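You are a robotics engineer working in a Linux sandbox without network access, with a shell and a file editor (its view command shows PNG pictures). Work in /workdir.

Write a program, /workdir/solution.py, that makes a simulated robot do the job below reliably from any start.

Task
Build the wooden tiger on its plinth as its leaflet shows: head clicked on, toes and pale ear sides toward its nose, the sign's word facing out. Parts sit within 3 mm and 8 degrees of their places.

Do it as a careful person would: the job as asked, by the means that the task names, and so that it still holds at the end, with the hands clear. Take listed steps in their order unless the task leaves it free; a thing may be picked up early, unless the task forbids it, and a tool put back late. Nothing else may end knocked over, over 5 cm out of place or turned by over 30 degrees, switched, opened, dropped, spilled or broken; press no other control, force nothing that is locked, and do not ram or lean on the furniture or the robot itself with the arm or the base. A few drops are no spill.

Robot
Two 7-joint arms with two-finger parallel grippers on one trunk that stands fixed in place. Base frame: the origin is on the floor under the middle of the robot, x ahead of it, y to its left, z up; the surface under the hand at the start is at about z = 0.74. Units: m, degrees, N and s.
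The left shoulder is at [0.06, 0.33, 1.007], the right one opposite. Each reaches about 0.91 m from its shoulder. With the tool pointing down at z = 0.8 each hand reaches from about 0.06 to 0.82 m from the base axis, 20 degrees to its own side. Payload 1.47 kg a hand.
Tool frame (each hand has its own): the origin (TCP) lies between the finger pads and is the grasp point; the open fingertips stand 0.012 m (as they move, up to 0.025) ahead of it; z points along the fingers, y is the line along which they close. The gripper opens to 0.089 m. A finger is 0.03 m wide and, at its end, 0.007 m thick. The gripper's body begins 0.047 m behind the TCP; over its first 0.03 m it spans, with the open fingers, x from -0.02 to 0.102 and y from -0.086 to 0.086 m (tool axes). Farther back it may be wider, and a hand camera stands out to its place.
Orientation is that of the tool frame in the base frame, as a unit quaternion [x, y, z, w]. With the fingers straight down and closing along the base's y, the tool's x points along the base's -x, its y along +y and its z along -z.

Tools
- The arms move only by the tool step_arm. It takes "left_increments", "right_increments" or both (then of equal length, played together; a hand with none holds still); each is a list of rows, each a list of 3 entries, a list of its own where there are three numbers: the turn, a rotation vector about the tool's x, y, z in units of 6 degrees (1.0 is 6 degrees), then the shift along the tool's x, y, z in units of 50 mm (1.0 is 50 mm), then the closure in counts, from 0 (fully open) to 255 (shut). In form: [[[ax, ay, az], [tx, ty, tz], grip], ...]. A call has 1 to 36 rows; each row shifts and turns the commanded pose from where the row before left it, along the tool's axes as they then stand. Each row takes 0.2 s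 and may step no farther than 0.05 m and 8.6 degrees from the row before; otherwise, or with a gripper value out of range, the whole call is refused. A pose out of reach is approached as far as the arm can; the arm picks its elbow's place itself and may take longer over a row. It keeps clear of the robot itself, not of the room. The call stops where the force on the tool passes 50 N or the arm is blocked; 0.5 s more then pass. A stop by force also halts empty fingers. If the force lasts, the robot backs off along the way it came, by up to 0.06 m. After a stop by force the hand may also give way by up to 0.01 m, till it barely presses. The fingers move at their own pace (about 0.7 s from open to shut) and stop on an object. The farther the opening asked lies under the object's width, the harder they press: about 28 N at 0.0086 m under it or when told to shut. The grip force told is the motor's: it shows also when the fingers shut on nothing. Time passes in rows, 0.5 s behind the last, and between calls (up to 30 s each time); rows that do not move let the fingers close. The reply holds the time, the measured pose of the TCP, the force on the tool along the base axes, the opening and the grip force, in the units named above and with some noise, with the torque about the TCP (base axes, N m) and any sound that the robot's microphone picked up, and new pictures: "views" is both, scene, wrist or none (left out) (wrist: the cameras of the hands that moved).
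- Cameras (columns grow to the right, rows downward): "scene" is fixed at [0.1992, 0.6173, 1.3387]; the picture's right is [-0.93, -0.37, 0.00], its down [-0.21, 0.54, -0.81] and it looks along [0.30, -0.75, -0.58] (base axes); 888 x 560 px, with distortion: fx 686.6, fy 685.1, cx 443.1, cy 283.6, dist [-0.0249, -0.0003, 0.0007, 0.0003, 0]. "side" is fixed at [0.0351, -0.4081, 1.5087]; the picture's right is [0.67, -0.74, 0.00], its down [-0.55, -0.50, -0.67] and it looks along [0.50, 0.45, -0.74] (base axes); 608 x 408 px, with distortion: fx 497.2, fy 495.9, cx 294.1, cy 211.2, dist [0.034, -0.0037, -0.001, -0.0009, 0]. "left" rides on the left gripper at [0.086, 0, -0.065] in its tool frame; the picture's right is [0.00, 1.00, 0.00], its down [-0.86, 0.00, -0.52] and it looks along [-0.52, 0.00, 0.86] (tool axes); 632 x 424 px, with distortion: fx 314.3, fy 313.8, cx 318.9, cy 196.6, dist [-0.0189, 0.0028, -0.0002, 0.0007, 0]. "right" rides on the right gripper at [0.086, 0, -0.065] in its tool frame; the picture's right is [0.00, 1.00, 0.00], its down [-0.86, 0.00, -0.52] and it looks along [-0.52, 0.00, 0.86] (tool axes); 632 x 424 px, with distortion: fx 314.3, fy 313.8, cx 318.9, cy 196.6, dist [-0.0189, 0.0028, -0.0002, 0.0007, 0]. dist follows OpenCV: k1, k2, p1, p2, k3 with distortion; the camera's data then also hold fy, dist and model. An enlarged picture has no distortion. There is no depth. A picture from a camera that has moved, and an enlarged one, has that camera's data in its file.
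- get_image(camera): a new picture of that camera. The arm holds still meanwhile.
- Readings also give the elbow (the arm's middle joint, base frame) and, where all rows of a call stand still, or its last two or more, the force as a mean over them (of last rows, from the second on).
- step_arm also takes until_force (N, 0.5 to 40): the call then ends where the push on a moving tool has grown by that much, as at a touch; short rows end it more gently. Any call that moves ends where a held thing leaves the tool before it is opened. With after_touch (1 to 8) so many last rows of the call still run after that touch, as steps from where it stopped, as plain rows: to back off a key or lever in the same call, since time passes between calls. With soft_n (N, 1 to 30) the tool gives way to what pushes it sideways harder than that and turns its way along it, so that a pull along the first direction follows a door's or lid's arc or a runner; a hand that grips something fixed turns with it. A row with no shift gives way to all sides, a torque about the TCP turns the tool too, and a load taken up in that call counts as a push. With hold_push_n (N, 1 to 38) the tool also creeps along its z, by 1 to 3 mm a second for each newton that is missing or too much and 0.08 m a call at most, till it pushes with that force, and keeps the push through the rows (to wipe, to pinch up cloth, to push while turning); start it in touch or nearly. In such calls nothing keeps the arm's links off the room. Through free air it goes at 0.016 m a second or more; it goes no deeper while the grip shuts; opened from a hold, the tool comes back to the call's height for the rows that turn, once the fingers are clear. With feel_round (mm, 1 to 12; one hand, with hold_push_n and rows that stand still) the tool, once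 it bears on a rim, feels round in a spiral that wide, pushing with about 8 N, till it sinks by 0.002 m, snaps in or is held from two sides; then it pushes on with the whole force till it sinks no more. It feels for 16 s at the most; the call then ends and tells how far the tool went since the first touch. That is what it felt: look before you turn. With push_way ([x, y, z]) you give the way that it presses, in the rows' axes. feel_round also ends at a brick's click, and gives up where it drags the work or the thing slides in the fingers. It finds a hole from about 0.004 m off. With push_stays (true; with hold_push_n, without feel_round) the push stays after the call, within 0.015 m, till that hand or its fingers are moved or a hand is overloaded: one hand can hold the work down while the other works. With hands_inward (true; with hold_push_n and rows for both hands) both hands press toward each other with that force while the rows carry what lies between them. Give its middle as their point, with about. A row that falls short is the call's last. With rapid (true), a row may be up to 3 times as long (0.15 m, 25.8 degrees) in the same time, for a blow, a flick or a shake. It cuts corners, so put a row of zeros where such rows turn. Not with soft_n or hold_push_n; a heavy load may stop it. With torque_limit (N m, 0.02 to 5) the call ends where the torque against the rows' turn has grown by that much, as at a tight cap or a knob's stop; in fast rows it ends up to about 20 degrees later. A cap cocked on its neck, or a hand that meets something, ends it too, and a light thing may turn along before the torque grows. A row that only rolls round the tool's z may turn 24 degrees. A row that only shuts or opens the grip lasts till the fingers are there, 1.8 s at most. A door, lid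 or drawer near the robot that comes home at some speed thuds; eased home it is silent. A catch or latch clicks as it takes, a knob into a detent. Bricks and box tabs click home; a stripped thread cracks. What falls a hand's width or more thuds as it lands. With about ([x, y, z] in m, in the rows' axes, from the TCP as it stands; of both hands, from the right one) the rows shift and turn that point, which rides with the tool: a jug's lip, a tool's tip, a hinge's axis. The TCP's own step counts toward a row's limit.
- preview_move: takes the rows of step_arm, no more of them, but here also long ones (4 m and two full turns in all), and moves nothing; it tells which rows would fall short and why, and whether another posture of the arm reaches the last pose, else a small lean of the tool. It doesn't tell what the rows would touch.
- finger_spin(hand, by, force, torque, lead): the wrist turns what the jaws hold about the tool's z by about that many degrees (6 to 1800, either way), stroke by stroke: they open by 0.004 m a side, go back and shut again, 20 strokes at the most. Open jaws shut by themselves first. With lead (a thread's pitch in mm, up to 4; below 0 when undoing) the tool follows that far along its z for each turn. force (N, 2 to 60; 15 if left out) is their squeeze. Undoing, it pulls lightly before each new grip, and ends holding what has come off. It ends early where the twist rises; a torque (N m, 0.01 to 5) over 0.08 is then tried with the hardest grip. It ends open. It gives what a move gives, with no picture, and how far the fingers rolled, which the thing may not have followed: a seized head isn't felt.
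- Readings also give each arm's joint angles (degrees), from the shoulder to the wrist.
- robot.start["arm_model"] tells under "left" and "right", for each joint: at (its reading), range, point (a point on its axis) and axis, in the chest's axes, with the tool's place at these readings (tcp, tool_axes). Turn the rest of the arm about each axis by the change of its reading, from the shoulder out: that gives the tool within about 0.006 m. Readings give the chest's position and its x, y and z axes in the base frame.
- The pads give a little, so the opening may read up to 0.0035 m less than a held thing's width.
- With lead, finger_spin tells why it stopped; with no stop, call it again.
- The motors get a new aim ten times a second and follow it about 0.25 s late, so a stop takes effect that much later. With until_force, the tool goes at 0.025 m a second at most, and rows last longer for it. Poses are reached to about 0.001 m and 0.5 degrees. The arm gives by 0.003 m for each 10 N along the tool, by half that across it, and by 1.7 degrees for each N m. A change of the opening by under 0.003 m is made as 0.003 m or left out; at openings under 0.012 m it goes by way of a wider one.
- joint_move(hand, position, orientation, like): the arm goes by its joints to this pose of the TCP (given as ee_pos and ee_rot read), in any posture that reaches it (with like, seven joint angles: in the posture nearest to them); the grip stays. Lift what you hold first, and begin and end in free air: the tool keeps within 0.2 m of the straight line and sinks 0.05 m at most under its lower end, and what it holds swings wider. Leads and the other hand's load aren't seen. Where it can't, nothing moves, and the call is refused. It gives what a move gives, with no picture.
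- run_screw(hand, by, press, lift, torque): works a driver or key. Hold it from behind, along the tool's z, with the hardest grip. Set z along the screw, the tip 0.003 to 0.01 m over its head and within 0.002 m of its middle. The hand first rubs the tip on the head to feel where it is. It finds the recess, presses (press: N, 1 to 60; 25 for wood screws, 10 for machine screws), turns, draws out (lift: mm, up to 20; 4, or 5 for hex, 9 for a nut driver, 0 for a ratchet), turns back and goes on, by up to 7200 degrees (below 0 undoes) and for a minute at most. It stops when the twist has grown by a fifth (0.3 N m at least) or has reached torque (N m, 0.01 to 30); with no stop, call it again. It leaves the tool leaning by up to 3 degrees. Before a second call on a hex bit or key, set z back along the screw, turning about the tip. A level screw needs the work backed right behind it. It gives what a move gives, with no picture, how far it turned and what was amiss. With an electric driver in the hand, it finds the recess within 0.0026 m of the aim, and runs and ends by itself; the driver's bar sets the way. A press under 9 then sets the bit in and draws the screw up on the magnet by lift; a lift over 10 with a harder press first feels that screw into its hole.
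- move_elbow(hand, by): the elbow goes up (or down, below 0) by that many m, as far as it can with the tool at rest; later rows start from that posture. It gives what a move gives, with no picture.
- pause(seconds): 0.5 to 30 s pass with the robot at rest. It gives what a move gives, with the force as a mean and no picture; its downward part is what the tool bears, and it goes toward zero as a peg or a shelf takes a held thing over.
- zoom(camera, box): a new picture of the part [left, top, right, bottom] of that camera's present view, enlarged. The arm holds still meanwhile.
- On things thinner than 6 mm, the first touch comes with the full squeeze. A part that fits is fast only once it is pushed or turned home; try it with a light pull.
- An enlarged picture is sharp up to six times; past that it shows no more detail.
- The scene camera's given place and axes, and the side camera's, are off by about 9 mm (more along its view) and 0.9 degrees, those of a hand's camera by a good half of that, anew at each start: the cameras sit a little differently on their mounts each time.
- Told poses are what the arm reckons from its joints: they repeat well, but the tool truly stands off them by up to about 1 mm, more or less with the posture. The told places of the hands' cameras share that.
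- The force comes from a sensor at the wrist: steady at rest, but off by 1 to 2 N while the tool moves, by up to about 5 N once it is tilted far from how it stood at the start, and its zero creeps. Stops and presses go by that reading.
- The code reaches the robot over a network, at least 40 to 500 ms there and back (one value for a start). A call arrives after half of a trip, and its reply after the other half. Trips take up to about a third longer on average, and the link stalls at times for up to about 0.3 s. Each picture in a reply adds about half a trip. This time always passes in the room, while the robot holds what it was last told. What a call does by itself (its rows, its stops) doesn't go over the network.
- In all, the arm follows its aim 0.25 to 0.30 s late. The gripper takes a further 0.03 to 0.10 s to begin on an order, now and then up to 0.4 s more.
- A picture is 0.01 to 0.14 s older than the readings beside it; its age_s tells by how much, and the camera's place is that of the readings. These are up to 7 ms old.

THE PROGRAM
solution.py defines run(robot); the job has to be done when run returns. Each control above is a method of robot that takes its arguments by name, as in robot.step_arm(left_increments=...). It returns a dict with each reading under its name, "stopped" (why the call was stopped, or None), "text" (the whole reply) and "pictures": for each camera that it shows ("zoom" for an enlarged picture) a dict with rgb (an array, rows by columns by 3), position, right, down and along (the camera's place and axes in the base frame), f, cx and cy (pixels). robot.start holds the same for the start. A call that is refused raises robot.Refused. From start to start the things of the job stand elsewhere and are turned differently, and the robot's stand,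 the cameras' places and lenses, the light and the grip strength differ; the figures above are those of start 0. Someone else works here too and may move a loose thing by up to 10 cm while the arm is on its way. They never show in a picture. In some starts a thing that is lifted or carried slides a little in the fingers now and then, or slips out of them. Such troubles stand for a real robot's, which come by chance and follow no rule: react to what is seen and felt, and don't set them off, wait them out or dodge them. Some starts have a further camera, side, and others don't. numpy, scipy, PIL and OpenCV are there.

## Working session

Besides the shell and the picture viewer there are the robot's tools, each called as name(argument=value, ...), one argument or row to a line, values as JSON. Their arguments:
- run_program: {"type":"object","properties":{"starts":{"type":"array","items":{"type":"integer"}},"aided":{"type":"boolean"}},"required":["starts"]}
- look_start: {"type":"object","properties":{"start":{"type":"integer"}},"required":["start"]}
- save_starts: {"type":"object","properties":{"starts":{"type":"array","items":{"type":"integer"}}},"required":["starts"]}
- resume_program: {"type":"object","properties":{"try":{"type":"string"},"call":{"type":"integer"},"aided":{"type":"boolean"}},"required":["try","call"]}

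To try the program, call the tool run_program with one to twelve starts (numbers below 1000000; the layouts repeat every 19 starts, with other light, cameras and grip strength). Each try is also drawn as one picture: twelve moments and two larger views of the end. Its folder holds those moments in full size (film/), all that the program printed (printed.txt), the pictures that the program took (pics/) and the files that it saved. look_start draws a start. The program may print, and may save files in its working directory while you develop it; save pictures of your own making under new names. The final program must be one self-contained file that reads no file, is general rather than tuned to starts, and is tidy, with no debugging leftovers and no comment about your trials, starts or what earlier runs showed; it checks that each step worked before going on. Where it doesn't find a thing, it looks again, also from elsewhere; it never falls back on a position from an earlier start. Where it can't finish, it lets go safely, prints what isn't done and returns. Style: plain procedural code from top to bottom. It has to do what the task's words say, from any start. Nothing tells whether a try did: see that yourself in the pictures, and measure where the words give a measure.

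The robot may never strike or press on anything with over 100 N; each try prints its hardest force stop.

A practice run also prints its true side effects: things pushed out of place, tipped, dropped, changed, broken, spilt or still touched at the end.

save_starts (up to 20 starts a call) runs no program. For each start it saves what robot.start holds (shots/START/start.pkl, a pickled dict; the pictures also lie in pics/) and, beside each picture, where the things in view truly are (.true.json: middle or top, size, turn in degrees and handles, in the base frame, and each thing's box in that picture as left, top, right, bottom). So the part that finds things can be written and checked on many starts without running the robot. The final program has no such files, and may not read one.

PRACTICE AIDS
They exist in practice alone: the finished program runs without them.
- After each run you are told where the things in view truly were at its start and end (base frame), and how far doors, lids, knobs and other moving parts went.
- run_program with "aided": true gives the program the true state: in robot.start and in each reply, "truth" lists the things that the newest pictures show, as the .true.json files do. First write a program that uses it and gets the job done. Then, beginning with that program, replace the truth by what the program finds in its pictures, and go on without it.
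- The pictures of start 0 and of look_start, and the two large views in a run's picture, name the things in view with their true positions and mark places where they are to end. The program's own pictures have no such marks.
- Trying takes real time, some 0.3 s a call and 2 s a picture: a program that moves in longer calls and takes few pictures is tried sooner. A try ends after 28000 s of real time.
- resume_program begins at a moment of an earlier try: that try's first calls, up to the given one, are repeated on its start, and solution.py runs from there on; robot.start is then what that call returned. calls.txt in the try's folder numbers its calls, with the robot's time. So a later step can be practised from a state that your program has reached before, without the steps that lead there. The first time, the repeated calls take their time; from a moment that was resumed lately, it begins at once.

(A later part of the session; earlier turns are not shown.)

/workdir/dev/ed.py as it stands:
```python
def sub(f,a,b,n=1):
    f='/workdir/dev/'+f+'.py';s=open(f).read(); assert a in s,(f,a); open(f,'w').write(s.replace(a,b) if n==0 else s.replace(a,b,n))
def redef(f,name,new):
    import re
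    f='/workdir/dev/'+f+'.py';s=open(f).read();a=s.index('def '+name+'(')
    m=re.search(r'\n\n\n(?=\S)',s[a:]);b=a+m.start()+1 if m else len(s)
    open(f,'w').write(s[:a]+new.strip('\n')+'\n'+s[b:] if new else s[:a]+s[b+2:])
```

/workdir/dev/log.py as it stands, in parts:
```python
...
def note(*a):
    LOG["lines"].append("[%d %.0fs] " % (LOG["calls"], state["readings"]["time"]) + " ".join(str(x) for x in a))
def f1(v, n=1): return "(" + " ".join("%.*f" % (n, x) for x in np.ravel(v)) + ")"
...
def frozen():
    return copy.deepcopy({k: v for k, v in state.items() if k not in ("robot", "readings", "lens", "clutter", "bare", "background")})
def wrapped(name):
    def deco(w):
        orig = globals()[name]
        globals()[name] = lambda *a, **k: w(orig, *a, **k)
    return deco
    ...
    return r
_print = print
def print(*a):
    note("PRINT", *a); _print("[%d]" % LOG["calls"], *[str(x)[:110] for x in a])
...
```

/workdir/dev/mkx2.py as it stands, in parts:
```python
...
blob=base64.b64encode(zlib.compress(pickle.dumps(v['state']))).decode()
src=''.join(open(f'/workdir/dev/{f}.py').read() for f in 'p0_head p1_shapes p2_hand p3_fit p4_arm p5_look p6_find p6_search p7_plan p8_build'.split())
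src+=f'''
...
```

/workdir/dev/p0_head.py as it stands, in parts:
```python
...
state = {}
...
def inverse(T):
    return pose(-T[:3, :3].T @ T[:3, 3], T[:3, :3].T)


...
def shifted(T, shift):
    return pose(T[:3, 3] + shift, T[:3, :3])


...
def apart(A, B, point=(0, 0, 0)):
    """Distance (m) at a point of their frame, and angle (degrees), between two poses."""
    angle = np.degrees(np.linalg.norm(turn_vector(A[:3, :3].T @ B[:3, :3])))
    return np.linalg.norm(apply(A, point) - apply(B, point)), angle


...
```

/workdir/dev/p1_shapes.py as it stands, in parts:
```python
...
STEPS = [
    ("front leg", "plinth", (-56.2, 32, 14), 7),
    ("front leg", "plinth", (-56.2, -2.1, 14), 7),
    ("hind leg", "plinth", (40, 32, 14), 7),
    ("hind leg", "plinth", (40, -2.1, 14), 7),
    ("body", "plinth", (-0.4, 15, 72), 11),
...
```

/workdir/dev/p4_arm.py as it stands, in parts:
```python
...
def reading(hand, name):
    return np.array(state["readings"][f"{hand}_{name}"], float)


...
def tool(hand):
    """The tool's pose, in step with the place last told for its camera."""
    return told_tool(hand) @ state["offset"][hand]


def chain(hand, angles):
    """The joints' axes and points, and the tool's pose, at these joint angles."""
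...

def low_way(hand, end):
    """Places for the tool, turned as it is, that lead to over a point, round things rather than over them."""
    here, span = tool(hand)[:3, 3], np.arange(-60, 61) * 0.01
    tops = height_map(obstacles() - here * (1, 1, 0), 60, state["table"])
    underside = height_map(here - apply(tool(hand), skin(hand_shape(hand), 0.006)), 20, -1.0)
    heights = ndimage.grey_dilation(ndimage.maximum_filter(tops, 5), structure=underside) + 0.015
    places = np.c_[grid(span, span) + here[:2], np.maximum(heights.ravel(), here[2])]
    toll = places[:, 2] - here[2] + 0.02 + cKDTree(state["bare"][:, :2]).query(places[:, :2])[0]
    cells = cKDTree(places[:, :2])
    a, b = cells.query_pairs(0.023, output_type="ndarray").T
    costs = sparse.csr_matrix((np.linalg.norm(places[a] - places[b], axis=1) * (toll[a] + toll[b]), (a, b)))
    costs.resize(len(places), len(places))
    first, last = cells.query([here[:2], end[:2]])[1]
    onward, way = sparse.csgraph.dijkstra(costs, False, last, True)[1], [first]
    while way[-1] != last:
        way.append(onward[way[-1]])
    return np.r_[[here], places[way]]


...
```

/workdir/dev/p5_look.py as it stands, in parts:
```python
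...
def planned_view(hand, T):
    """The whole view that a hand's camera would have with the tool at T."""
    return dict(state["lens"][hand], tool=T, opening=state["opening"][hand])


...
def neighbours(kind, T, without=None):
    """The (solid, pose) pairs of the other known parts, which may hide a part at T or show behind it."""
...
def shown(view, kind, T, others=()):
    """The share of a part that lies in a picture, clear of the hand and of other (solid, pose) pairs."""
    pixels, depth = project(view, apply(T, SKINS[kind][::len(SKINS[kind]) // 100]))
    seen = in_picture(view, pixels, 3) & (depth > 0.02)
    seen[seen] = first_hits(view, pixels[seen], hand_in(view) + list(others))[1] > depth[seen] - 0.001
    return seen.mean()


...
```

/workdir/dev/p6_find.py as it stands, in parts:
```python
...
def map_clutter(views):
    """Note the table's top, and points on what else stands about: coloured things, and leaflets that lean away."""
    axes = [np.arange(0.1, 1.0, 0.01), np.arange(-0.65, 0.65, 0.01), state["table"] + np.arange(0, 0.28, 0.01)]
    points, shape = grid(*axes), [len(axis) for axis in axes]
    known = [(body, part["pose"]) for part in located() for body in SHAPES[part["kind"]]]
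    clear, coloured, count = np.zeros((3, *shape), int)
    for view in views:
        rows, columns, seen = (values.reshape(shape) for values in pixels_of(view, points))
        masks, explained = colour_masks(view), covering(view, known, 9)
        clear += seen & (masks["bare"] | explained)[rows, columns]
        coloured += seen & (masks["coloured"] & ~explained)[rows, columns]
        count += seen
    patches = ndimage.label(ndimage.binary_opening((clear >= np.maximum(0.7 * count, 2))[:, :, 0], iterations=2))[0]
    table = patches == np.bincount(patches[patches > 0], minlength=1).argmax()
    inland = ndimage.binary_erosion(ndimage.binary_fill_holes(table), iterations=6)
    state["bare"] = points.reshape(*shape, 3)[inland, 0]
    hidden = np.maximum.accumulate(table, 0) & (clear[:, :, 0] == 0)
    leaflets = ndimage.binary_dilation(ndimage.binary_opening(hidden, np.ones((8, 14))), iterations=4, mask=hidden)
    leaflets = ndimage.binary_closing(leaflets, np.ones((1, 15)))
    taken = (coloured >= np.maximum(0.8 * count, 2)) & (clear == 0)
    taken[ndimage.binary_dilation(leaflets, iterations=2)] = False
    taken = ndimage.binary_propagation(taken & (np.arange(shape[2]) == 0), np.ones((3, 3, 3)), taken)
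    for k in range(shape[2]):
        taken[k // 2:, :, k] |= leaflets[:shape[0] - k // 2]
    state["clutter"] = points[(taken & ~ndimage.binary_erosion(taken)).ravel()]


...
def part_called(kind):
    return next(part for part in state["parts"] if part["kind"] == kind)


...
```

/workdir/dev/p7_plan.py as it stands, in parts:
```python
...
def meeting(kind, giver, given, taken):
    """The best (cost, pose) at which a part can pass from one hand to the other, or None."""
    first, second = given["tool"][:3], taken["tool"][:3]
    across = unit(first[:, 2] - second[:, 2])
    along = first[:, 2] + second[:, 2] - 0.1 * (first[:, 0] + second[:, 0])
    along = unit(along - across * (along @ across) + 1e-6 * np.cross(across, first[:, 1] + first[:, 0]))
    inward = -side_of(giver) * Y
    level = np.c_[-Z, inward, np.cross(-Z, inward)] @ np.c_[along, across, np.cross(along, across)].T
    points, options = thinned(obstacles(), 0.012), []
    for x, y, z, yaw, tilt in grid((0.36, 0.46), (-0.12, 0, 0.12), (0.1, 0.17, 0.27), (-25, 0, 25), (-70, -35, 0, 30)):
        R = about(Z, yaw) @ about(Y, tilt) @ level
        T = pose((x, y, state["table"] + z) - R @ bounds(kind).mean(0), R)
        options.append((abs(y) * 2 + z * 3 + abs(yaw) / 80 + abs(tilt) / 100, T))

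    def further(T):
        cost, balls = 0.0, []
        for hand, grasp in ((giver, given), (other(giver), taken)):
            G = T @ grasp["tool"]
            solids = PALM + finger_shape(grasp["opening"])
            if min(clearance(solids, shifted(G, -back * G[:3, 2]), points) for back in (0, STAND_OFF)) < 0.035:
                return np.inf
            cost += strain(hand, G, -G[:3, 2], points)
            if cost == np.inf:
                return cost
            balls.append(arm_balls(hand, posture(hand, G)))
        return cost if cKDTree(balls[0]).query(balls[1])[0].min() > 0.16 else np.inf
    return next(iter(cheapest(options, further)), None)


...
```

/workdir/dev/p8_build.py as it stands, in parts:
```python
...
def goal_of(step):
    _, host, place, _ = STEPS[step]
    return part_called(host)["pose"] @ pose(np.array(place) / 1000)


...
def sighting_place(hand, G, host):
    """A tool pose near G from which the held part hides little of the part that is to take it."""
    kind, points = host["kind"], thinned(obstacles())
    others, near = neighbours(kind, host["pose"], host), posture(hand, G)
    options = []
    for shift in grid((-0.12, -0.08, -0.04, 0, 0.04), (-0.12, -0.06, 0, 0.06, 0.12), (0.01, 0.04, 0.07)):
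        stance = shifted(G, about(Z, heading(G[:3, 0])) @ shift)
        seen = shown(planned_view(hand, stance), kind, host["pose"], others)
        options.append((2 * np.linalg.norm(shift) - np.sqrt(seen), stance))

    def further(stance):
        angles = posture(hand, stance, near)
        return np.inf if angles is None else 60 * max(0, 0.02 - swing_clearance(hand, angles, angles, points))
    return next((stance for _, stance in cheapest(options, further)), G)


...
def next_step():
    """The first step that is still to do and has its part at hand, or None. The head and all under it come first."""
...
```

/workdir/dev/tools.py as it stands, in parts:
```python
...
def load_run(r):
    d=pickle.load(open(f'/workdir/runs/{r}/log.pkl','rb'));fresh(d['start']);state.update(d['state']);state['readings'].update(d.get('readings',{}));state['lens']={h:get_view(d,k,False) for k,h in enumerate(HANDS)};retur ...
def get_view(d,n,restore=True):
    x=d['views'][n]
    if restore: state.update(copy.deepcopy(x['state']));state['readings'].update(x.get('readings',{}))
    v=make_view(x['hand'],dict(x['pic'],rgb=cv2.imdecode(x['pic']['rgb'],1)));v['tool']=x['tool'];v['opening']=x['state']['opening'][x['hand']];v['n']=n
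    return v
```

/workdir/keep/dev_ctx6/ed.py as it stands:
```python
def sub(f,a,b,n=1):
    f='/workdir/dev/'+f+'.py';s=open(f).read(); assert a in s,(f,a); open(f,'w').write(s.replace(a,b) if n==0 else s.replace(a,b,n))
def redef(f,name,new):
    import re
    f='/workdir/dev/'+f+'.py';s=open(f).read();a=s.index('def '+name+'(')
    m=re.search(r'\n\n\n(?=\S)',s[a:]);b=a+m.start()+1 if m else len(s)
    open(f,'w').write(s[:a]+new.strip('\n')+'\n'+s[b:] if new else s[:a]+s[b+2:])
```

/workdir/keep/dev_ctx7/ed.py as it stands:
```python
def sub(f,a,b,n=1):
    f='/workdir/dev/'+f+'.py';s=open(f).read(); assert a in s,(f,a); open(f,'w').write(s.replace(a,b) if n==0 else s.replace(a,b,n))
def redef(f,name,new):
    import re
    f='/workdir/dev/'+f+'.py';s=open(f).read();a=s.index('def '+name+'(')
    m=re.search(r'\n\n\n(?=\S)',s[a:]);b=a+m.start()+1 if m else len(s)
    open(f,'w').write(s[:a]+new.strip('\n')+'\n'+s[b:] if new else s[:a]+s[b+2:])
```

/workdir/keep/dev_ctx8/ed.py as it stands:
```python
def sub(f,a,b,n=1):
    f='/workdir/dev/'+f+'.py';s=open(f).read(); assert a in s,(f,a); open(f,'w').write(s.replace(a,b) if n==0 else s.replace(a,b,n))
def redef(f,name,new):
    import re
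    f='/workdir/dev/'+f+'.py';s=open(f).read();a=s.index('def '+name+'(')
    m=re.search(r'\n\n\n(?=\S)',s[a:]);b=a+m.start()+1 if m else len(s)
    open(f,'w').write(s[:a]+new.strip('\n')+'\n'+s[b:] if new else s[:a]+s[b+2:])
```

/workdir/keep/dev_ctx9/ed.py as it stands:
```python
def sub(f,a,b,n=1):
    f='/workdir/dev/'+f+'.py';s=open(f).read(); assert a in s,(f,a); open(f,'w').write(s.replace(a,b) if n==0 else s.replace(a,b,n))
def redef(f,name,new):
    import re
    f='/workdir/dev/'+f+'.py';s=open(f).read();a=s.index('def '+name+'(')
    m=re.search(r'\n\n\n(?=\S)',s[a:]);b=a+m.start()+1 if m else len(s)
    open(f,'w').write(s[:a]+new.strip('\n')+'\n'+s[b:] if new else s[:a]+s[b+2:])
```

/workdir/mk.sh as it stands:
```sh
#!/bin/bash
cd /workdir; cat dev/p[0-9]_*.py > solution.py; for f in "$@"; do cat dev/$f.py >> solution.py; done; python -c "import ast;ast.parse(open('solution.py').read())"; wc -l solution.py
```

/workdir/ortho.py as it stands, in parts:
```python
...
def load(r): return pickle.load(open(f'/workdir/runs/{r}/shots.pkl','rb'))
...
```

```bash
cd /workdir/dev; export OMP_NUM_THREADS=1 OPENBLAS_NUM_THREADS=1; PYTHONPATH=. python - <<'EOF'
from ed import *
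sub('p6_find','''    inland = ndimage.binary_erosion(ndimage.binary_fill_holes(table), iterations=6)
    state["bare"] = points.reshape(*shape, 3)[inland, 0]
''','''    inland = ndimage.distance_transform_cdt(np.pad(ndimage.binary_fill_holes(table), 1), "taxicab")[1:-1, 1:-1]
    state["bare"] = points.reshape(*shape, 3)[inland > 6, 0]
    state["midst"] = cKDTree(points.reshape(*shape, 3)[inland >= min(13, inland.max()), 0, :2])
''')
sub('p4_arm','''def low_way(hand, end):''','''def edge_risk(point):
    """How far a point is from the midst of the table, where a part that falls does not roll over an edge."""
    return state["midst"].query(point[:2])[0]


def low_way(hand, end):''')
sub('p8_build','''    """A tool pose near G from which the held part hides little of the part that is to take it."""''','''    """A tool pose near G, and away from the table's edges, from which the held part hides little of its host."""''')
sub('p8_build','''        options.append((2 * np.linalg.norm(shift) - np.sqrt(seen), stance))''','''        risk = max(0, edge_risk(stance[:3, 3]) - edge_risk(G[:3, 3]))
        options.append((2 * np.linalg.norm(shift) + 10 * risk - np.sqrt(seen), stance))''')
sub('p7_plan','''        options.append((abs(y) * 2 + z * 3 + abs(yaw) / 80''','''        options.append((abs(y) * 2 + z * 3 + 10 * edge_risk((x, y)) + abs(yaw) / 80''')
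sub('log','"bare", "background")','"bare", "background", "midst")')
EOF
cat > t_sight.py <<'EOF'
exec(open('/workdir/dev/env.py').read())
import re
new_risk=edge_risk
rows=[]
for r in sys.argv[1:]:
    d=load_run(r);V=[get_view(d,n,False) for n in range(2,10)]
    bare0=d['state']['bare'];clut=d['state']['clutter']
    m=np.zeros((90,130),bool);m[tuple(np.round((bare0[:,:2]-(.1,-.65))/.01).astype(int).T)]=1
    mid=ndimage.binary_erosion(m,iterations=6);state['midst']=cKDTree(np.argwhere(mid)*.01+(.1,-.65))
    L=open(f'/workdir/runs/{r}/log.txt').read().split('\n');out=[]
    for i,l in enumerate(L):
        k=re.search(r'measure (plinth|body|head) \[(\d+)\] ',l)
        if k and 'in hand' in L[i-1]:
            v=get_view(d,int(k[2]));hand=v['hand'];load=state['load'][hand]
            step=next_step();host=part_called(STEPS[step][1])
            G=shifted(goal_of(step),(STEPS[step][3]/1000+.02)*Z)@inverse(load['held']);res=[]
            for f in (lambda p:0,new_risk):
                edge_risk=f;S=sighting_place(hand,G,host)
                res+=[shown(planned_view(hand,S),host['kind'],host['pose'],neighbours(host['kind'],host['pose'],host)),(new_risk(S[:3,3])-new_risk(G[:3,3]))*100,(S-G)[2,3]*100]
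            rows.append(res+[new_risk(G[:3,3])*100])
            if abs(res[1]-res[4])>.1: out.append('%d:%.2f/%+.0f/%.0f>%.2f/%+.0f/%.0f'%(step,*res))
    print(r,mid.sum(),'x %.2f-%.2f'%tuple(np.argwhere(mid)[[0,-1],0]*.01+.1),' '.join(out),flush=True)
R=np.array(rows);print(R.mean(0),R.min(0),R.max(0))
EOF
ls ../runs | grep -E "^03[389]|^041" | tr '\n' ' '; (timeout 500 python t_sight.py 039_start170 039_start171 039_start172 039_start173 039_start174 041_start177 > /tmp/s1 2>&1 & timeout 500 python t_sight.py 033_start159 033_start160 039_start175 039_start176 039_start167 038_start165 > /tmp/s2 2>&1; wait); cat /tmp/s1 /tmp/s2
```

```text
033_start159 033_start160 033_start161 033_start162 033_start163 033_start164 038_start161 038_start165 038_start166 038_start167 038_start168 038_start169 039_start167 039_start170 039_start171 039_start172 039_start173 039_start174 039_start175 039_start176 041_start177 039_start170 660 x 0.36-0.55 1:0.96/+4/4>0.95/+0/7 3:0.97/+0/4>0.94/+0/7 5:1.00/+6/4>0.72/+0/1 10:0.50/+7/4>0.45/+0/7
039_start171 740 x 0.43-0.62 
039_start172 640 x 0.33-0.49 0:0.95/+0/4>0.64/+0/1 4:0.90/+5/1>0.63/-0/1
039_start173 785 x 0.44-0.70 0:1.00/+2/1>0.74/+0/1
039_start174 738 x 0.34-0.54 4:0.73/+2/1>0.49/+0/1 10:0.52/+7/4>0.42/-0/7 10:0.52/+7/4>0.44/-0/7
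041_start177 772 x 0.34-0.52 10:0.47/+5/4>0.43/+0/7
[ 0.81  0.56  3.06  0.79 -0.09  3.23  0.89] [ 0.47 -1.5   1.    0.42 -1.5   1.    0.08] [1.   6.98 7.   1.   1.09 7.   6.36]
033_start159 750 x 0.39-0.55 1:0.95/+2/4>0.94/+0/7 4:0.76/+12/1>0.70/-4/1
033_start160 651 x 0.31-0.49 0:0.98/+1/1>0.72/+0/1 2:0.86/+2/4>0.71/+0/1 4:0.78/+8/1>0.46/+0/4 5:0.99/+1/4>0.97/+0/7
039_start175 700 x 0.34-0.57 4:0.65/+4/1>0.29/+0/1 10:0.52/+6/4>0.34/-0/7
039_start176 805 x 0.34-0.71 2:0.90/+4/4>0.62/+0/1 4:0.76/+7/1>0.38/+0/1 6:0.84/+2/1>0.71/+0/7
039_start167 692 x 0.43-0.62 4:0.76/+7/1>0.63/+0/1
038_start165 749 x 0.36-0.58 5:1.00/+4/4>0.99/-1/7 10:0.52/+6/7>0.44/-1/7
[ 0.82  0.83  3.3   0.79 -0.21  3.57  1.11] [ 0.43 -3.54  1.    0.29 -3.63  1.    0.03] [ 1.   11.97  7.    0.99  0.4   7.    5.55]
```

```bash
cd /workdir/dev; export OMP_NUM_THREADS=1 OPENBLAS_NUM_THREADS=1; PYTHONPATH=. python - <<'EOF'
from ed import *
sub('p4_arm','''    """How far a point is from the midst of the table, where a part that falls does not roll over an edge."""
    return state["midst"].query(point[:2])[0]''','''    """A cost for holding a part at a point: 0 over the midst of the table and 1 at an edge, where it could fall off."""
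    return (state["midst"].query(point[:2])[0] / 0.12) ** 2''')
sub('p8_build','''        options.append((2 * np.linalg.norm(shift) + 10 * risk - np.sqrt(seen), stance))''','''        options.append((2 * np.linalg.norm(shift) + risk - np.sqrt(seen) + max(0, 0.5 - seen), stance))''')
sub('p7_plan','10 * edge_risk((x, y))','2 * edge_risk((x, y))')
s=open('t_sight.py').read()
s=s.replace("(new_risk(S[:3,3])-new_risk(G[:3,3]))*100","12-dist(S)").replace("[new_risk(G[:3,3])*100]","[12-dist(G)]").replace("rows=[]","rows=[];dist=lambda T:state['midst'].query(T[:2,3])[0]*100;old_src=open('/workdir/keep/solution_final2.py').read();a=old_src.index('def sighting_place');exec(old_src[a:old_src.index('def settle')].replace('def sighting_place','def old_place'))")
s=s.replace("for f in (lambda p:0,new_risk):","for f in (old_place,sighting_place):").replace("edge_risk=f;S=sighting_place(hand,G,host)","S=f(hand,G,host)")
s=s.replace("if abs(res[1]-res[4])>.1: out.append('%d:%.2f/%+.0f/%.0f>%.2f/%+.0f/%.0f'%(step,*res))","if abs(res[0]-res[3])>.001 or res[4]<8: out.append('\\n   step %d goal %.0f cm in: seen %.2f in %.0f up %.0f > %.2f %.0f %.0f'%(step,12-dist(G),*res))")
open('t_sight.py','w').write(s)
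EOF
(timeout 500 python t_sight.py 039_start170 039_start171 039_start172 039_start173 039_start174 041_start177 033_start161 033_start162 > /tmp/s1 2>&1 & timeout 500 python t_sight.py 033_start159 033_start160 039_start175 039_start176 039_start167 038_start165 033_start163 033_start164 > /tmp/s2 2>&1; wait); cat /tmp/s1 /tmp/s2
```

```text
039_start170 660 x 0.36-0.55 
   step 1 goal 9 cm in: seen 0.96 in 6 up 4 > 0.95 9 7 
   step 5 goal 11 cm in: seen 1.00 in 5 up 4 > 0.72 11 1 
   step 10 goal 6 cm in: seen 0.50 in -1 up 4 > 0.45 6 7
039_start171 740 x 0.43-0.62 
039_start172 640 x 0.33-0.49 
   step 4 goal 12 cm in: seen 0.90 in 7 up 1 > 0.63 12 1
039_start173 785 x 0.44-0.70 
   step 0 goal 11 cm in: seen 1.00 in 8 up 1 > 0.74 11 1
039_start174 738 x 0.34-0.54 
   step 4 goal 11 cm in: seen 0.73 in 10 up 1 > 0.75 10 1 
   step 10 goal 12 cm in: seen 0.52 in 5 up 4 > 0.44 9 4 
   step 10 goal 12 cm in: seen 0.52 in 5 up 4 > 0.45 9 4
041_start177 772 x 0.34-0.52 
   step 9 goal 6 cm in: seen 0.65 in 6 up 1 > 0.65 6 1 
   step 10 goal 12 cm in: seen 0.47 in 6 up 4 > 0.46 12 7
033_start161 148 x 0.38-0.49 
   step 0 goal 4 cm in: seen 0.59 in 4 up 1 > 0.59 4 1 
   step 4 goal 9 cm in: seen 0.67 in 1 up 1 > 0.56 4 1 
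   step 5 goal 4 cm in: seen 0.96 in 4 up 1 > 0.96 4 1 
   step 6 goal 4 cm in: seen 0.79 in 8 up 4 > 0.79 8 4 
   step 7 goal 4 cm in: seen 0.84 in 4 up 1 > 0.84 4 1 
   step 8 goal 4 cm in: seen 0.88 in 4 up 4 > 0.88 4 4 
   step 10 goal 6 cm in: seen 0.42 in 3 up 4 > 0.45 7 7
033_start162 680 x 0.39-0.57 
   step 6 goal 10 cm in: seen 0.67 in 8 up 4 > 0.78 12 1 
   step 10 goal 8 cm in: seen 0.47 in 7 up 4 > 0.47 7 4
[ 0.8  10.04  2.96  0.79 10.58  3.02 10.5 ] [ 0.42 -1.08  1.    0.44  3.61  1.    3.5 ] [ 1.   11.91  7.    1.   11.91  7.   11.92]
033_start159 750 x 0.39-0.55 
   step 0 goal 6 cm in: seen 0.86 in 6 up 1 > 0.86 6 1 
   step 1 goal 10 cm in: seen 0.95 in 8 up 4 > 0.94 10 7 
   step 2 goal 7 cm in: seen 0.72 in 7 up 1 > 0.72 7 1 
   step 4 goal 8 cm in: seen 0.76 in -4 up 1 > 0.70 12 1 
   step 7 goal 6 cm in: seen 0.85 in 6 up 1 > 0.85 6 1
033_start160 651 x 0.31-0.49 
   step 2 goal 12 cm in: seen 0.86 in 10 up 4 > 0.71 11 1 
   step 4 goal 12 cm in: seen 0.78 in 4 up 1 > 0.76 9 1 
   step 5 goal 12 cm in: seen 0.99 in 10 up 4 > 0.98 12 4
039_start175 700 x 0.34-0.57 
   step 4 goal 12 cm in: seen 0.65 in 8 up 1 > 0.65 8 1 
   step 10 goal 11 cm in: seen 0.52 in 5 up 4 > 0.44 10 4
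039_start176 805 x 0.34-0.71 
   step 2 goal 12 cm in: seen 0.90 in 8 up 4 > 0.62 12 1 
   step 4 goal 12 cm in: seen 0.76 in 4 up 1 > 0.50 10 1 
   step 6 goal 11 cm in: seen 0.84 in 10 up 1 > 0.71 11 7 
   step 10 goal 12 cm in: seen 0.43 in 12 up 7 > 0.47 12 7
039_start167 692 x 0.43-0.62 
   step 4 goal 12 cm in: seen 0.76 in 4 up 1 > 0.63 11 1 
   step 10 goal 12 cm in: seen 0.45 in 12 up 4 > 0.49 12 7
038_start165 749 x 0.36-0.58 
   step 5 goal 10 cm in: seen 1.00 in 6 up 4 > 0.99 11 7 
   step 10 goal 7 cm in: seen 0.52 in 1 up 7 > 0.51 10 7
033_start163 740 x 0.34-0.51 
   step 0 goal 7 cm in: seen 0.77 in 7 up 1 > 0.77 7 1 
   step 4 goal 12 cm in: seen 0.79 in 5 up 1 > 0.51 11 1 
   step 10 goal 12 cm in: seen 0.43 in 12 up 4 > 0.53 12 7
033_start164 561 x 0.34-0.47 
   step 10 goal 9 cm in: seen 0.52 in 2 up 7 > 0.49 10 7
[ 0.82 10.12  3.14  0.81 10.96  3.27 10.77] [ 0.43 -3.77  1.    0.44  6.45  1.    6.45] [ 1.   11.97  7.    0.99 11.97  7.   11.97]
```

```bash
cd /workdir/dev; PYTHONPATH=. python - <<'EOF'
from ed import *
sub('log','_print = print','''def audit(hand, what, places):
    L = state["load"][hand]
    if not L: return
    d = 12 - 100 * state["midst"].query(np.array(places)[:, :2])[0]; k = d.argmin()
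    if d[k] < 8: note("  EDGE", what, L["part"]["kind"], "in %.0f (ends %.0f %.0f)" % (d[k], d[0], d[-1]), f1(np.array(places[k]) * 1e3, 0))
@wrapped("follow")
def _(o, hand, poses, **k):
    if len(poses) > 1 and apart(tool(hand), poses[-1])[0] > .03: audit(hand, "follow", [G[:3, 3] for G in [tool(hand)] + poses])
    return o(hand, poses, **k)
@wrapped("move")
def _(o, hand, name, /, touch=False, **k):
    if name == "joint_move": audit(hand, "swing", [chain(hand, a)[2][:3, 3] for a in np.linspace(reading(hand, "joint angles"), k["like"], 15)])
    return o(hand, name, touch, **k)
_print = print''')
s=open('log.py').read().replace('globals()[name] = lambda *a, **k: w(orig, *a, **k)','globals()[name] = lambda *a, **k: w(orig, *a, **k)').replace('def _(o, hand, name, /, touch=False, **k)','def _(o, hand, name, /, touch=False, **k)')
open('log.py','w').write(s)
EOF
cd ..; ./mk.sh log
```

```text
2455 solution.py
```

run_program(
  starts=[197,208,212,203],
)

```text
start 197: the program ran to its end; ended at 1517 s after 745 calls; force stops 0; side effects: none; picture: runs/046_start197/film.png
truly, at the start (base frame, m): tiger plinth middle [0.368, -0.071, 0.751], turned 86.0 degrees; front leg middle [0.443, 0.078, 0.774], turned 16.0 degrees; front leg middle [0.524, 0.128, 0.774], turned -147.0 degrees; hind leg middle [0.382, 0.252, 0.774], turned 6.0 degrees; hind leg middle [0.373, 0.138, 0.774], turned 162.0 degrees; tiger body middle [0.558, 0.254, 0.779], turned 152.0 degrees; neck ruff middle [0.348, -0.27, 0.747], turned 95.0 degrees; tiger ear middle [0.525, -0.113, 0.763], turned -80.0 degrees; tiger ear middle [0.534, -0.162, 0.763], turned -80.0 degrees; tiger tail middle [0.52, -0.27, 0.747], turned -85.0 degrees; name sign middle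 [0.483, -0.176, 0.761], turned -80.0 degrees; tiger head middle [0.493, -0.01, 0.763], turned -122.0 degrees; long rose stem middle [0.556, -0.388, 0.832], turned -90.0 degrees; short rose stem middle [0.495, -0.39, 0.812], turned -90.0 degrees; leaf sprig middle [0.435, -0.39, 0.795], turned -90.0 degrees; leaf sprig middle [0.375, -0.39, 0.795], turned -90.0 degrees
truly, at the end (base frame, m): tiger plinth middle [0.368, -0.071, 0.751], turned 86.0 degrees; front leg middle [0.332, -0.124, 0.788], turned 86.0 degrees; front leg middle [0.367, -0.126, 0.788], turned 86.0 degrees; hind leg middle [0.374, -0.029, 0.788], turned 86.0 degrees; hind leg middle [0.339, -0.027, 0.788], turned 86.0 degrees; tiger body middle [0.354, -0.07, 0.851], turned 86.0 degrees; neck ruff middle [0.35, -0.117, 0.871], turned 131.0 degrees; tiger ear middle [0.335, -0.112, 0.931], turned 87.0 degrees; tiger ear middle [0.366, -0.114, 0.931], turned 86.0 degrees; tiger tail middle [0.529, -0.299, 0.747], turned -99.0 degrees; name sign middle [0.488, -0.214, 0.761], turned -73.0 degrees; tiger head middle [0.35, -0.124, 0.902], turned 86.0 degrees; leaf sprig middle [0.375, -0.39, 0.795], turned -90.0 degrees; leaf sprig middle [0.435, -0.45, 0.795], turned -90.0 degrees; leaf sprig middle [0.435, -0.39, 0.795], turned -90.0 degrees; short rose stem middle [0.495, -0.45, 0.812], turned -90.0 degrees
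[236] Taking stock, since the head is not where it was.
[381] Taking stock, since there is no way to take up the tail.
[414] Taking stock, since there is no way to take up the tail.
[447] Taking stock, since there is no way to take up the tail.
[480] Taking stock, since there is no way to take up the tail.
[513] Taking stock, since there is no way to take up the tail.
[546] Taking stock, since there is no way to take up the tail.
[579] Taking stock, since there is no way to take up the tail.
[612] Taking stock, since there is no way to take up the tail.
[645] Taking stock, since there is no way to take up the tail.
[678] Taking stock, since there is no way to take up the tail.
[711] Taking stock, since there is no way to take up the tail.
[744] Taking stock, since there is no way to take up the tail.
[745] Not put on: tail, sign.
built 9 calls 745 cpu 431 MB 427

start 208: the program ran to its end; ended at 941 s after 545 calls; force stops 0; side effects: none; picture: runs/046_start208/film.png
truly, at the start (base frame, m): tiger plinth middle [0.363, 0.079, 0.751], turned -58.0 degrees; front leg middle [0.505, 0.035, 0.774], turned 37.0 degrees; front leg middle [0.548, 0.341, 0.774], turned 142.0 degrees; hind leg middle [0.506, 0.179, 0.774], turned 125.0 degrees; hind leg middle [0.508, 0.242, 0.774], turned 158.0 degrees; tiger body middle [0.582, 0.091, 0.779], turned 101.0 degrees; neck ruff middle [0.383, -0.168, 0.747], turned 146.0 degrees; tiger ear middle [0.552, -0.136, 0.763], turned -103.0 degrees; tiger ear middle [0.541, -0.185, 0.763], turned -103.0 degrees; tiger tail middle [0.54, -0.042, 0.748], turned 89.0 degrees; name sign middle [0.488, -0.178, 0.761], turned -103.0 degrees; tiger head middle [0.37, -0.261, 0.763], turned 99.0 degrees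; long rose stem middle [0.555, -0.338, 0.832], turned -90.0 degrees; short rose stem middle [0.495, -0.34, 0.812], turned -90.0 degrees; leaf sprig middle [0.435, -0.34, 0.795], turned -90.0 degrees; leaf sprig middle [0.375, -0.34, 0.795], turned -90.0 degrees
truly, at the end (base frame, m): tiger plinth middle [0.363, 0.079, 0.751], turned -58.0 degrees; front leg middle [0.36, 0.144, 0.788], turned -58.0 degrees; front leg middle [0.331, 0.126, 0.788], turned -58.0 degrees; hind leg middle [0.383, 0.044, 0.788], turned -58.0 degrees; hind leg middle [0.412, 0.063, 0.788], turned -58.0 degrees; tiger body middle [0.376, 0.089, 0.851], turned -58.0 degrees; neck ruff middle [0.351, 0.13, 0.871], turned -107.0 degrees; tiger ear middle [0.365, 0.135, 0.931], turned -56.0 degrees; tiger ear middle [0.34, 0.118, 0.931], turned -57.0 degrees; tiger tail middle [0.411, 0.034, 0.896], turned -58.0 degrees; name sign middle [0.329, 0.058, 0.771], turned -58.0 degrees; tiger head middle [0.346, 0.136, 0.902], turned -58.0 degrees; leaf sprig middle [0.375, -0.34, 0.795], turned -90.0 degrees; leaf sprig middle [0.435, -0.4, 0.795], turned -90.0 degrees; moss block middle [0.335, -0.59, 0.758], turned -90.0 degrees; leaf sprig middle [0.435, -0.34, 0.795], turned -90.0 degrees
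[234] Taking stock, since the head slipped out of the fingers.
[278] Taking stock, since the head is not where it was.
[544] The tiger is built.
built 11 calls 544 cpu 268 MB 371

start 212: the program ran to its end; ended at 737 s after 398 calls; force stops 0; side effects: none; picture: runs/046_start212/film.png
truly, at the start (base frame, m): tiger plinth middle [0.389, 0.003, 0.751], turned -87.0 degrees; front leg middle [0.349, 0.153, 0.774], turned -153.0 degrees; front leg middle [0.426, 0.198, 0.774], turned 143.0 degrees; hind leg middle [0.286, 0.025, 0.774], turned -172.0 degrees; hind leg middle [0.435, 0.268, 0.774], turned 23.0 degrees; tiger body middle [0.561, 0.168, 0.779], turned 80.0 degrees; neck ruff middle [0.545, -0.063, 0.747], turned 138.0 degrees; tiger ear middle [0.516, -0.166, 0.763], turned -73.0 degrees; tiger ear middle [0.53, -0.214, 0.763], turned -73.0 degrees; tiger tail middle [0.527, 0.04, 0.747], turned -50.0 degrees; name sign middle [0.481, -0.234, 0.761], turned -73.0 degrees; tiger head middle [0.318, -0.258, 0.763], turned -73.0 degrees; long rose stem middle [0.506, -0.388, 0.832], turned -90.0 degrees; short rose stem middle [0.445, -0.39, 0.812], turned -90.0 degrees; leaf sprig middle [0.385, -0.39, 0.795], turned -90.0 degrees; leaf sprig middle [0.325, -0.39, 0.795], turned -90.0 degrees
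truly, at the end (base frame, m): tiger plinth middle [0.389, 0.003, 0.751], turned -87.0 degrees; front leg middle [0.385, 0.059, 0.788], turned -87.0 degrees; front leg middle [0.419, 0.061, 0.788], turned -87.0 degrees; hind leg middle [0.424, -0.036, 0.788], turned -87.0 degrees; hind leg middle [0.39, -0.038, 0.788], turned -87.0 degrees; tiger body middle [0.405, 0.005, 0.851], turned -87.0 degrees; neck ruff middle [0.403, 0.052, 0.871], turned 70.0 degrees; tiger ear middle [0.419, 0.05, 0.931], turned -86.0 degrees; tiger ear middle [0.388, 0.048, 0.931], turned -85.0 degrees; tiger tail middle [0.409, -0.06, 0.896], turned -87.0 degrees; name sign middle [0.349, 0.001, 0.771], turned -87.0 degrees; tiger head middle [0.403, 0.06, 0.902], turned -87.0 degrees; leaf sprig middle [0.325, -0.39, 0.795], turned -90.0 degrees; leaf sprig middle [0.385, -0.45, 0.795], turned -90.0 degrees; leaf sprig middle [0.385, -0.39, 0.795], turned -90.0 degrees; short rose stem middle [0.445, -0.45, 0.812], turned -90.0 degrees
[398] The tiger is built.
built 11 calls 398 cpu 130 MB 357

start 203: the program ran to its end; ended at 849 s after 449 calls; force stops 0; side effects: none; picture: runs/046_start203/film.png
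truly, at the start (base frame, m): tiger plinth middle [0.371, 0.107, 0.751], turned -45.0 degrees; front leg middle [0.537, 0.139, 0.774], turned -16.0 degrees; front leg middle [0.402, 0.28, 0.774], turned -40.0 degrees; hind leg middle [0.617, 0.236, 0.774], turned -120.0 degrees; hind leg middle [0.327, 0.41, 0.774], turned 77.0 degrees; tiger body middle [0.526, 0.311, 0.779], turned 83.0 degrees; neck ruff middle [0.33, -0.108, 0.747], turned -68.0 degrees; tiger ear middle [0.51, -0.091, 0.763], turned -114.0 degrees; tiger ear middle [0.49, -0.137, 0.763], turned -114.0 degrees; tiger tail middle [0.668, -0.215, 0.747], turned 157.0 degrees; name sign middle [0.44, -0.12, 0.761], turned -114.0 degrees; tiger head middle [0.571, 0.047, 0.763], turned 76.0 degrees; leaf sprig middle [0.375, -0.29, 0.795], turned -90.0 degrees; leaf sprig middle [0.435, -0.29, 0.795], turned -90.0 degrees; short rose stem middle [0.495, -0.29, 0.812], turned -90.0 degrees; long rose stem middle [0.555, -0.289, 0.832], turned -90.0 degrees
truly, at the end (base frame, m): tiger plinth middle [0.371, 0.107, 0.751], turned -45.0 degrees; front leg middle [0.355, 0.17, 0.788], turned -45.0 degrees; front leg middle [0.331, 0.146, 0.788], turned -45.0 degrees; hind leg middle [0.423, 0.1, 0.788], turned -45.0 degrees; hind leg middle [0.399, 0.076, 0.788], turned -45.0 degrees; tiger body middle [0.382, 0.118, 0.851], turned -46.0 degrees; neck ruff middle [0.349, 0.151, 0.871], turned 27.0 degrees; tiger ear middle [0.362, 0.159, 0.931], turned -45.0 degrees; tiger ear middle [0.341, 0.138, 0.931], turned -45.0 degrees; tiger tail middle [0.427, 0.071, 0.896], turned -46.0 degrees; name sign middle [0.342, 0.079, 0.771], turned -45.0 degrees; tiger head middle [0.343, 0.157, 0.902],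 turned -45.0 degrees; moss block middle [0.335, -0.54, 0.758], turned -90.0 degrees; leaf sprig middle [0.435, -0.35, 0.795], turned -90.0 degrees; leaf sprig middle [0.375, -0.29, 0.795], turned -90.0 degrees; short rose stem middle [0.495, -0.35, 0.812], turned -90.0 degrees
truly, parts that move: light switch rocker turns from -7 (shut) to 7 (open) degrees: 7 at the start, 7 to 7 on the way, 7 at the end
[449] The tiger is built.
built 11 calls 449 cpu 149 MB 359
```

```bash
cd /workdir; export OMP_NUM_THREADS=1 OPENBLAS_NUM_THREADS=1; grep -h EDGE runs/046_*/log.txt | cut -c1-120; sed -n '/MOUNTED 5/,/\[414/p' runs/046_start197/log.txt | grep -v "until_f" | cut -c1-190 | head -90
```

```text
[54 122s]   EDGE follow front leg in 7 (ends 12 7) (337 -105 838)
[56 126s]   EDGE swing front leg in 6 (ends 7 6) (332 -119 867)
[61 131s]   EDGE swing front leg in 6 (ends 6 6) (332 -119 866)
[62 132s]   EDGE follow front leg in 6 (ends 6 6) (333 -118 866)
[115 208s]   EDGE swing hind leg in 7 (ends 10 7) (339 -23 863)
[116 209s]   EDGE follow hind leg in 7 (ends 7 7) (339 -23 833)
[162 274s]   EDGE follow body in 8 (ends 8 11) (556 254 802)
[211 351s]   EDGE follow ruff in 6 (ends 6 12) (348 -270 786)
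[215 357s]   EDGE swing ruff in 8 (ends 12 8) (350 -118 957)
[216 360s]   EDGE follow ruff in 8 (ends 8 8) (350 -118 927)
[223 367s]   EDGE follow ruff in 8 (ends 8 8) (350 -118 885)
[307 601s]   EDGE swing head in 8 (ends 12 8) (348 -119 973)
[337 647s]   EDGE follow ear in 8 (ends 12 8) (347 -117 980)
[339 652s]   EDGE swing ear in 7 (ends 8 7) (336 -112 1010)
[344 658s]   EDGE swing ear in 6 (ends 7 6) (335 -113 1007)
[134 273s]   EDGE follow hind leg in 5 (ends 5 12) (616 232 822)
[161 316s]   EDGE follow hind leg in 1 (ends 1 12) (329 416 823)
[220 420s]   EDGE follow ruff in 6 (ends 6 11) (330 -3 820)
[314 589s]   EDGE follow ear in 6 (ends 11 9) (329 -3 818)
[347 660s]   EDGE follow tail in -4 (ends -4 12) (666 -244 788)
[424 802s]   EDGE swing sign in 7 (ends 8 7) (339 77 992)
[425 804s]   EDGE follow sign in 7 (ends 7 7) (339 76 992)
[101 199s]   EDGE follow front leg in 5 (ends 5 9) (543 347 824)
[184 314s]   EDGE follow body in 6 (ends 6 11) (582 92 804)
[209 350s]   EDGE follow ruff in 5 (ends 11 11) (324 -7 827)
[233 387s]   EDGE follow head in 4 (ends 4 10) (369 -253 797)
[328 632s]   EDGE follow head in 4 (ends 4 11) (305 -177 802)
[346 660s]   EDGE swing head in 7 (ends 10 10) (319 154 996)
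[409 742s]   EDGE follow ear in 5 (ends 11 8) (322 -32 824)
[411 748s]   EDGE swing ear in 8 (ends 8 9) (333 102 1025)
[511 897s]   EDGE follow sign in 5 (ends 12 5) (324 -43 832)
[512 900s]   EDGE swing sign in 5 (ends 5 6) (323 -20 881)
[515 902s]   EDGE follow sign in 6 (ends 6 6) (325 -17 890)
[516 904s]   EDGE swing sign in 5 (ends 5 6) (324 -16 992)
[517 906s]   EDGE follow sign in 6 (ends 6 6) (326 56 990)
[122 258s]   EDGE follow hind leg in 6 (ends 6 12) (282 24 822)
[151 302s]   EDGE follow hind leg in 6 (ends 7 12) (281 93 822)
[178 349s]   EDGE follow body in 7 (ends 7 9) (554 152 814)
[209 400s]   EDGE follow ruff in 7 (ends 7 12) (546 -63 786)
[235 445s]   EDGE follow head in 7 (ends 9 10) (549 -27 806)
[321 600s]   EDGE follow tail in 8 (ends 8 11) (543 68 792)
[228 379s] MOUNTED 5 ruff (-0.3 0.1 1.9)(0.1 0.2 -0.2)
[228 379s]   plan head 0.0 cpu 0
[230 385s] take right head (-0 0 38) slant 0 cost 0.0
[234 390s]   measure head [74] (-4.0 2.2 0.0)(0.0 0.0 -1.6) 0.06 775 x20
[236 396s] PRINT Taking stock, since the head is not where it was.
[260 440s]   confirm plinth None [83] (-3.0 -3.1 -2.1)(-0.6 0.3 0.0) 0.78/1364 0.38/1261 
[262 448s]   confirm stand None [84] GONE 0.45/547 0.43/641 
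[263 448s] identify stand [85] 24 (513 -208 745) yaw -73 0.75 694 rival stand 0.65 723 OK
[264 448s]   confirm head None [86] GONE 0.03/483 
[265 448s]   confirm ear None [87] GONE 0.28/187 0.18/286 
[266 448s]   confirm ear None [88] GONE 0.38/190 0.20/285 
[268 463s]   confirm tail None [89] GONE 0.36/69 
[272 469s]   confirm sign None [90] GONE 0.52/681 0.22/669 0.20/667 0.51/682 
[274 474s]   confirm ruff 5 [91] (0.9 0.6 0.8)(0.4 0.0 -1.4) 0.99/533 0.99/341 
[275 474s]   confirm body 4 [92] (1.1 1.0 -0.1)(0.3 -0.1 -0.0) 0.89/795 0.81/662 0.75/361 0.77/360 
[277 477s] identify sign [93] 4 (486 -215 759) yaw -74 0.96 668 rival sign 0.90 383 OK
[279 480s] identify ear [94] 5 (521 -146 759) yaw -71 0.90 139 rival ear 0.60 210 OK
[281 481s] identify ear [95] 5 (535 -195 759) yaw -71 0.91 139 rival ear 0.59 211 OK
[282 481s] identify tail [96] 8 (551 -237 784) yaw 122 0.15 456 rival tail 0.13 468 rejected
[286 511s] search (467 -90 763) r 70 [97, 98] True ['head 0.89', 'tail 0.52', 'head 0.89'] [('head', '(470 -82 760)', '(0.01 0.03 1.00)')]
[288 535s] search (461 -97 762) r 35 [99] False ['tail 0.11'] []
[292 554s] search (529 -301 746) r 35 [100, 101] True ['tail 0.90', 'tail 0.94'] [('tail', '(527 -300 745)', '(-0.06 1.00 -0.01)')]
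[292 554s]   plan head 0.4 cpu 0
[292 554s] take right head (-0 0 43) slant 2 cost 0.2
[295 582s]   measure head [102] (0.7 -0.4 0.2)(0.7 1.3 0.2) 1.00 770 
[298 586s]   measure head [102, 103] (-0.1 0.2 0.4)(0.2 0.3 0.1) 0.69 859 x20
[300 592s]   gap 55.9 of 56.0
[305 600s]   in hand [104] (-0.5 -0.0 0.7)(-0.2 -0.0 0.1) 0.89 x2
[306 600s]   measure body [105] (0.2 -0.3 0.7)(0.0 0.0 0.1) 0.91 1090 
[307 601s]   EDGE swing head in 8 (ends 12 8) (348 -119 973)
[310 604s]   in hand [106] (0.0 -0.0 -0.0)(0.2 0.1 0.1) 0.88 x2
[311 604s]   measure body [107, 105] (0.0 0.1 -0.1)(0.1 0.2 0.1) 0.91 1090 
[311 604s] push head home (348.8 -119.5 918.8)
[316 611s]   pushed head (0.4 -0.0 9.2)(0.0 -0.4 -0.0)
[320 617s]   measure head [108] (0.5 -0.1 4.1)(0.3 -0.3 -0.2) 0.99 786 
[328 632s]   measure head [109] (1.1 1.0 -0.5)(-0.1 -0.0 -0.1) 0.99 755 
[328 632s] MOUNTED 6 head (1.1 -1.0 -0.5)(-0.0 0.1 -0.1)
[328 632s]   plan ear 0.3 cpu 0
[328 632s]   plan ear 0.3 cpu 0
[328 632s] take right ear (0 0 44) slant 2 cost 0.2
[331 638s]   measure ear [110] (0.0 -1.6 0.9)(-0.5 -0.3 -1.5) 0.75 244 x20
[334 643s]   measure ear [110, 111] (0.6 0.1 1.1)(-0.7 -0.3 0.6) 0.88 263 
[336 646s]   gap 8.1 of 7.8
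[337 647s]   EDGE follow ear in 8 (ends 12 8) (347 -117 980)
[338 651s]   low way (0 -0 12 35 57 80 105 129 151 167 167 167) off (-0.5 -0.4 -0.7)(-0.1 -0.0 0.1)
[339 652s]   EDGE swing ear in 7 (ends 8 7) (336 -112 1010)
[342 656s]   in hand [112] (-0.1 0.0 0.2)(0.8 3.4 -1.6) 0.93 x2
[343 656s]   measure head [113] (1.1 -0.5 -0.3)(-0.1 -0.1 0.1) 0.95 481 
[344 658s]   EDGE swing ear in 6 (ends 7 6) (335 -113 1007)
[347 660s]   in hand [114] (-0.1 -0.1 0.1)(0.6 0.3 2.4) 0.80 x2
[348 660s]   measure head [115, 113] (0.1 0.0 0.1)(-0.0 -0.0 -0.1) 0.94 482 
[348 660s] push ear home (334.9 -113.2 955.1)
[353 670s]   pushed ear (-0.2 0.2 0.4)(-0.3 -0.1 0.2)
[356 672s]   measure ear [116] (0.1 -0.0 -0.6)(-0.0 0.1 1.1) 0.99 242 
[356 672s] MOUNTED 7 ear (0.0 -0.1 -0.6)(0.1 0.0 1.1)
[356 672s]   plan ear 0.4 cpu 0
[356 672s] take right ear (0 0 44) slant 3 cost 0.2
[359 677s]   measure ear [117] (-0.7 -1.7 -0.0)(-0.5 -0.2 -1.8) 0.65 242 x20
[362 683s]   measure ear [117, 118] (1.0 0.5 1.7)(-0.4 -0.2 0.9) 0.79 265 
[364 685s]   gap 8.1 of 7.8
[366 690s]   low way (0 0 1 1 13 35 58 81 105 129 152 168 182) off (-0.1 0.7 -1.4)(-0.2 0.4 0.1)
[369 695s]   in hand [119] (-0.1 -0.1 0.6)(1.1 4.4 0.0) 0.94 x2
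[370 695s]   measure head [120] (-0.3 0.1 0.3)(0.1 -0.0 -0.1) 0.94 570 
[374 699s]   in hand [121] (-0.4 0.0 0.5)(0.1 0.5 -0.2) 0.94 x2
[375 699s]   measure head [122, 120] (0.0 -0.0 -0.1)(-0.0 0.0 0.0) 0.94 570 
[375 699s] push ear home (364.6 -115.2 956.1)
[378 707s]   pushed ear (-0.3 0.3 -1.1)(-0.2 -0.3 0.1)
[381 709s]   measure ear [123] (-0.1 -0.1 -1.6)(0.0 -0.1 -0.2) 0.92 239 
[381 709s] MOUNTED 8 ear (-0.1 0.1 -1.6)(-0.1 -0.1 -0.2)
[381 709s]   plan tail None cpu 6
[381 709s] PRINT Taking stock, since there is no way to take up the tail.
[403 757s]   confirm plinth None [132] (0.8 1.6 0.4)(0.4 -0.1 0.1) 0.67/1440 0.34/1335 
[405 765s]   confirm stand None [133] (1.1 0.3 1.4)(0.5 -0.5 0.0) 0.84/611 0.68/653 
[407 768s]   confirm tail None [134] (0.0 -0.2 -0.3)(-2.2 0.2 0.2) 0.97/365 
[409 773s]   confirm sign None [135] (1.0 0.8 -1.4)(1.3 -0.4 0.6) 0.97/717 0.97/637 
[411 780s]   confirm ear 8 [136] (-2.4 0.5 0.7)(0.8 0.4 0.5) 0.95/274 0.98/141 
[412 780s]   confirm ear 7 [137] (-2.5 -0.0 0.7)(1.0 -0.5 -0.7) 0.93/285 0.89/187 
[414 789s]   confirm head 6 [138] (-0.7 -0.5 -1.2)(-1.0 -0.2 -0.4) 0.97/458 
```

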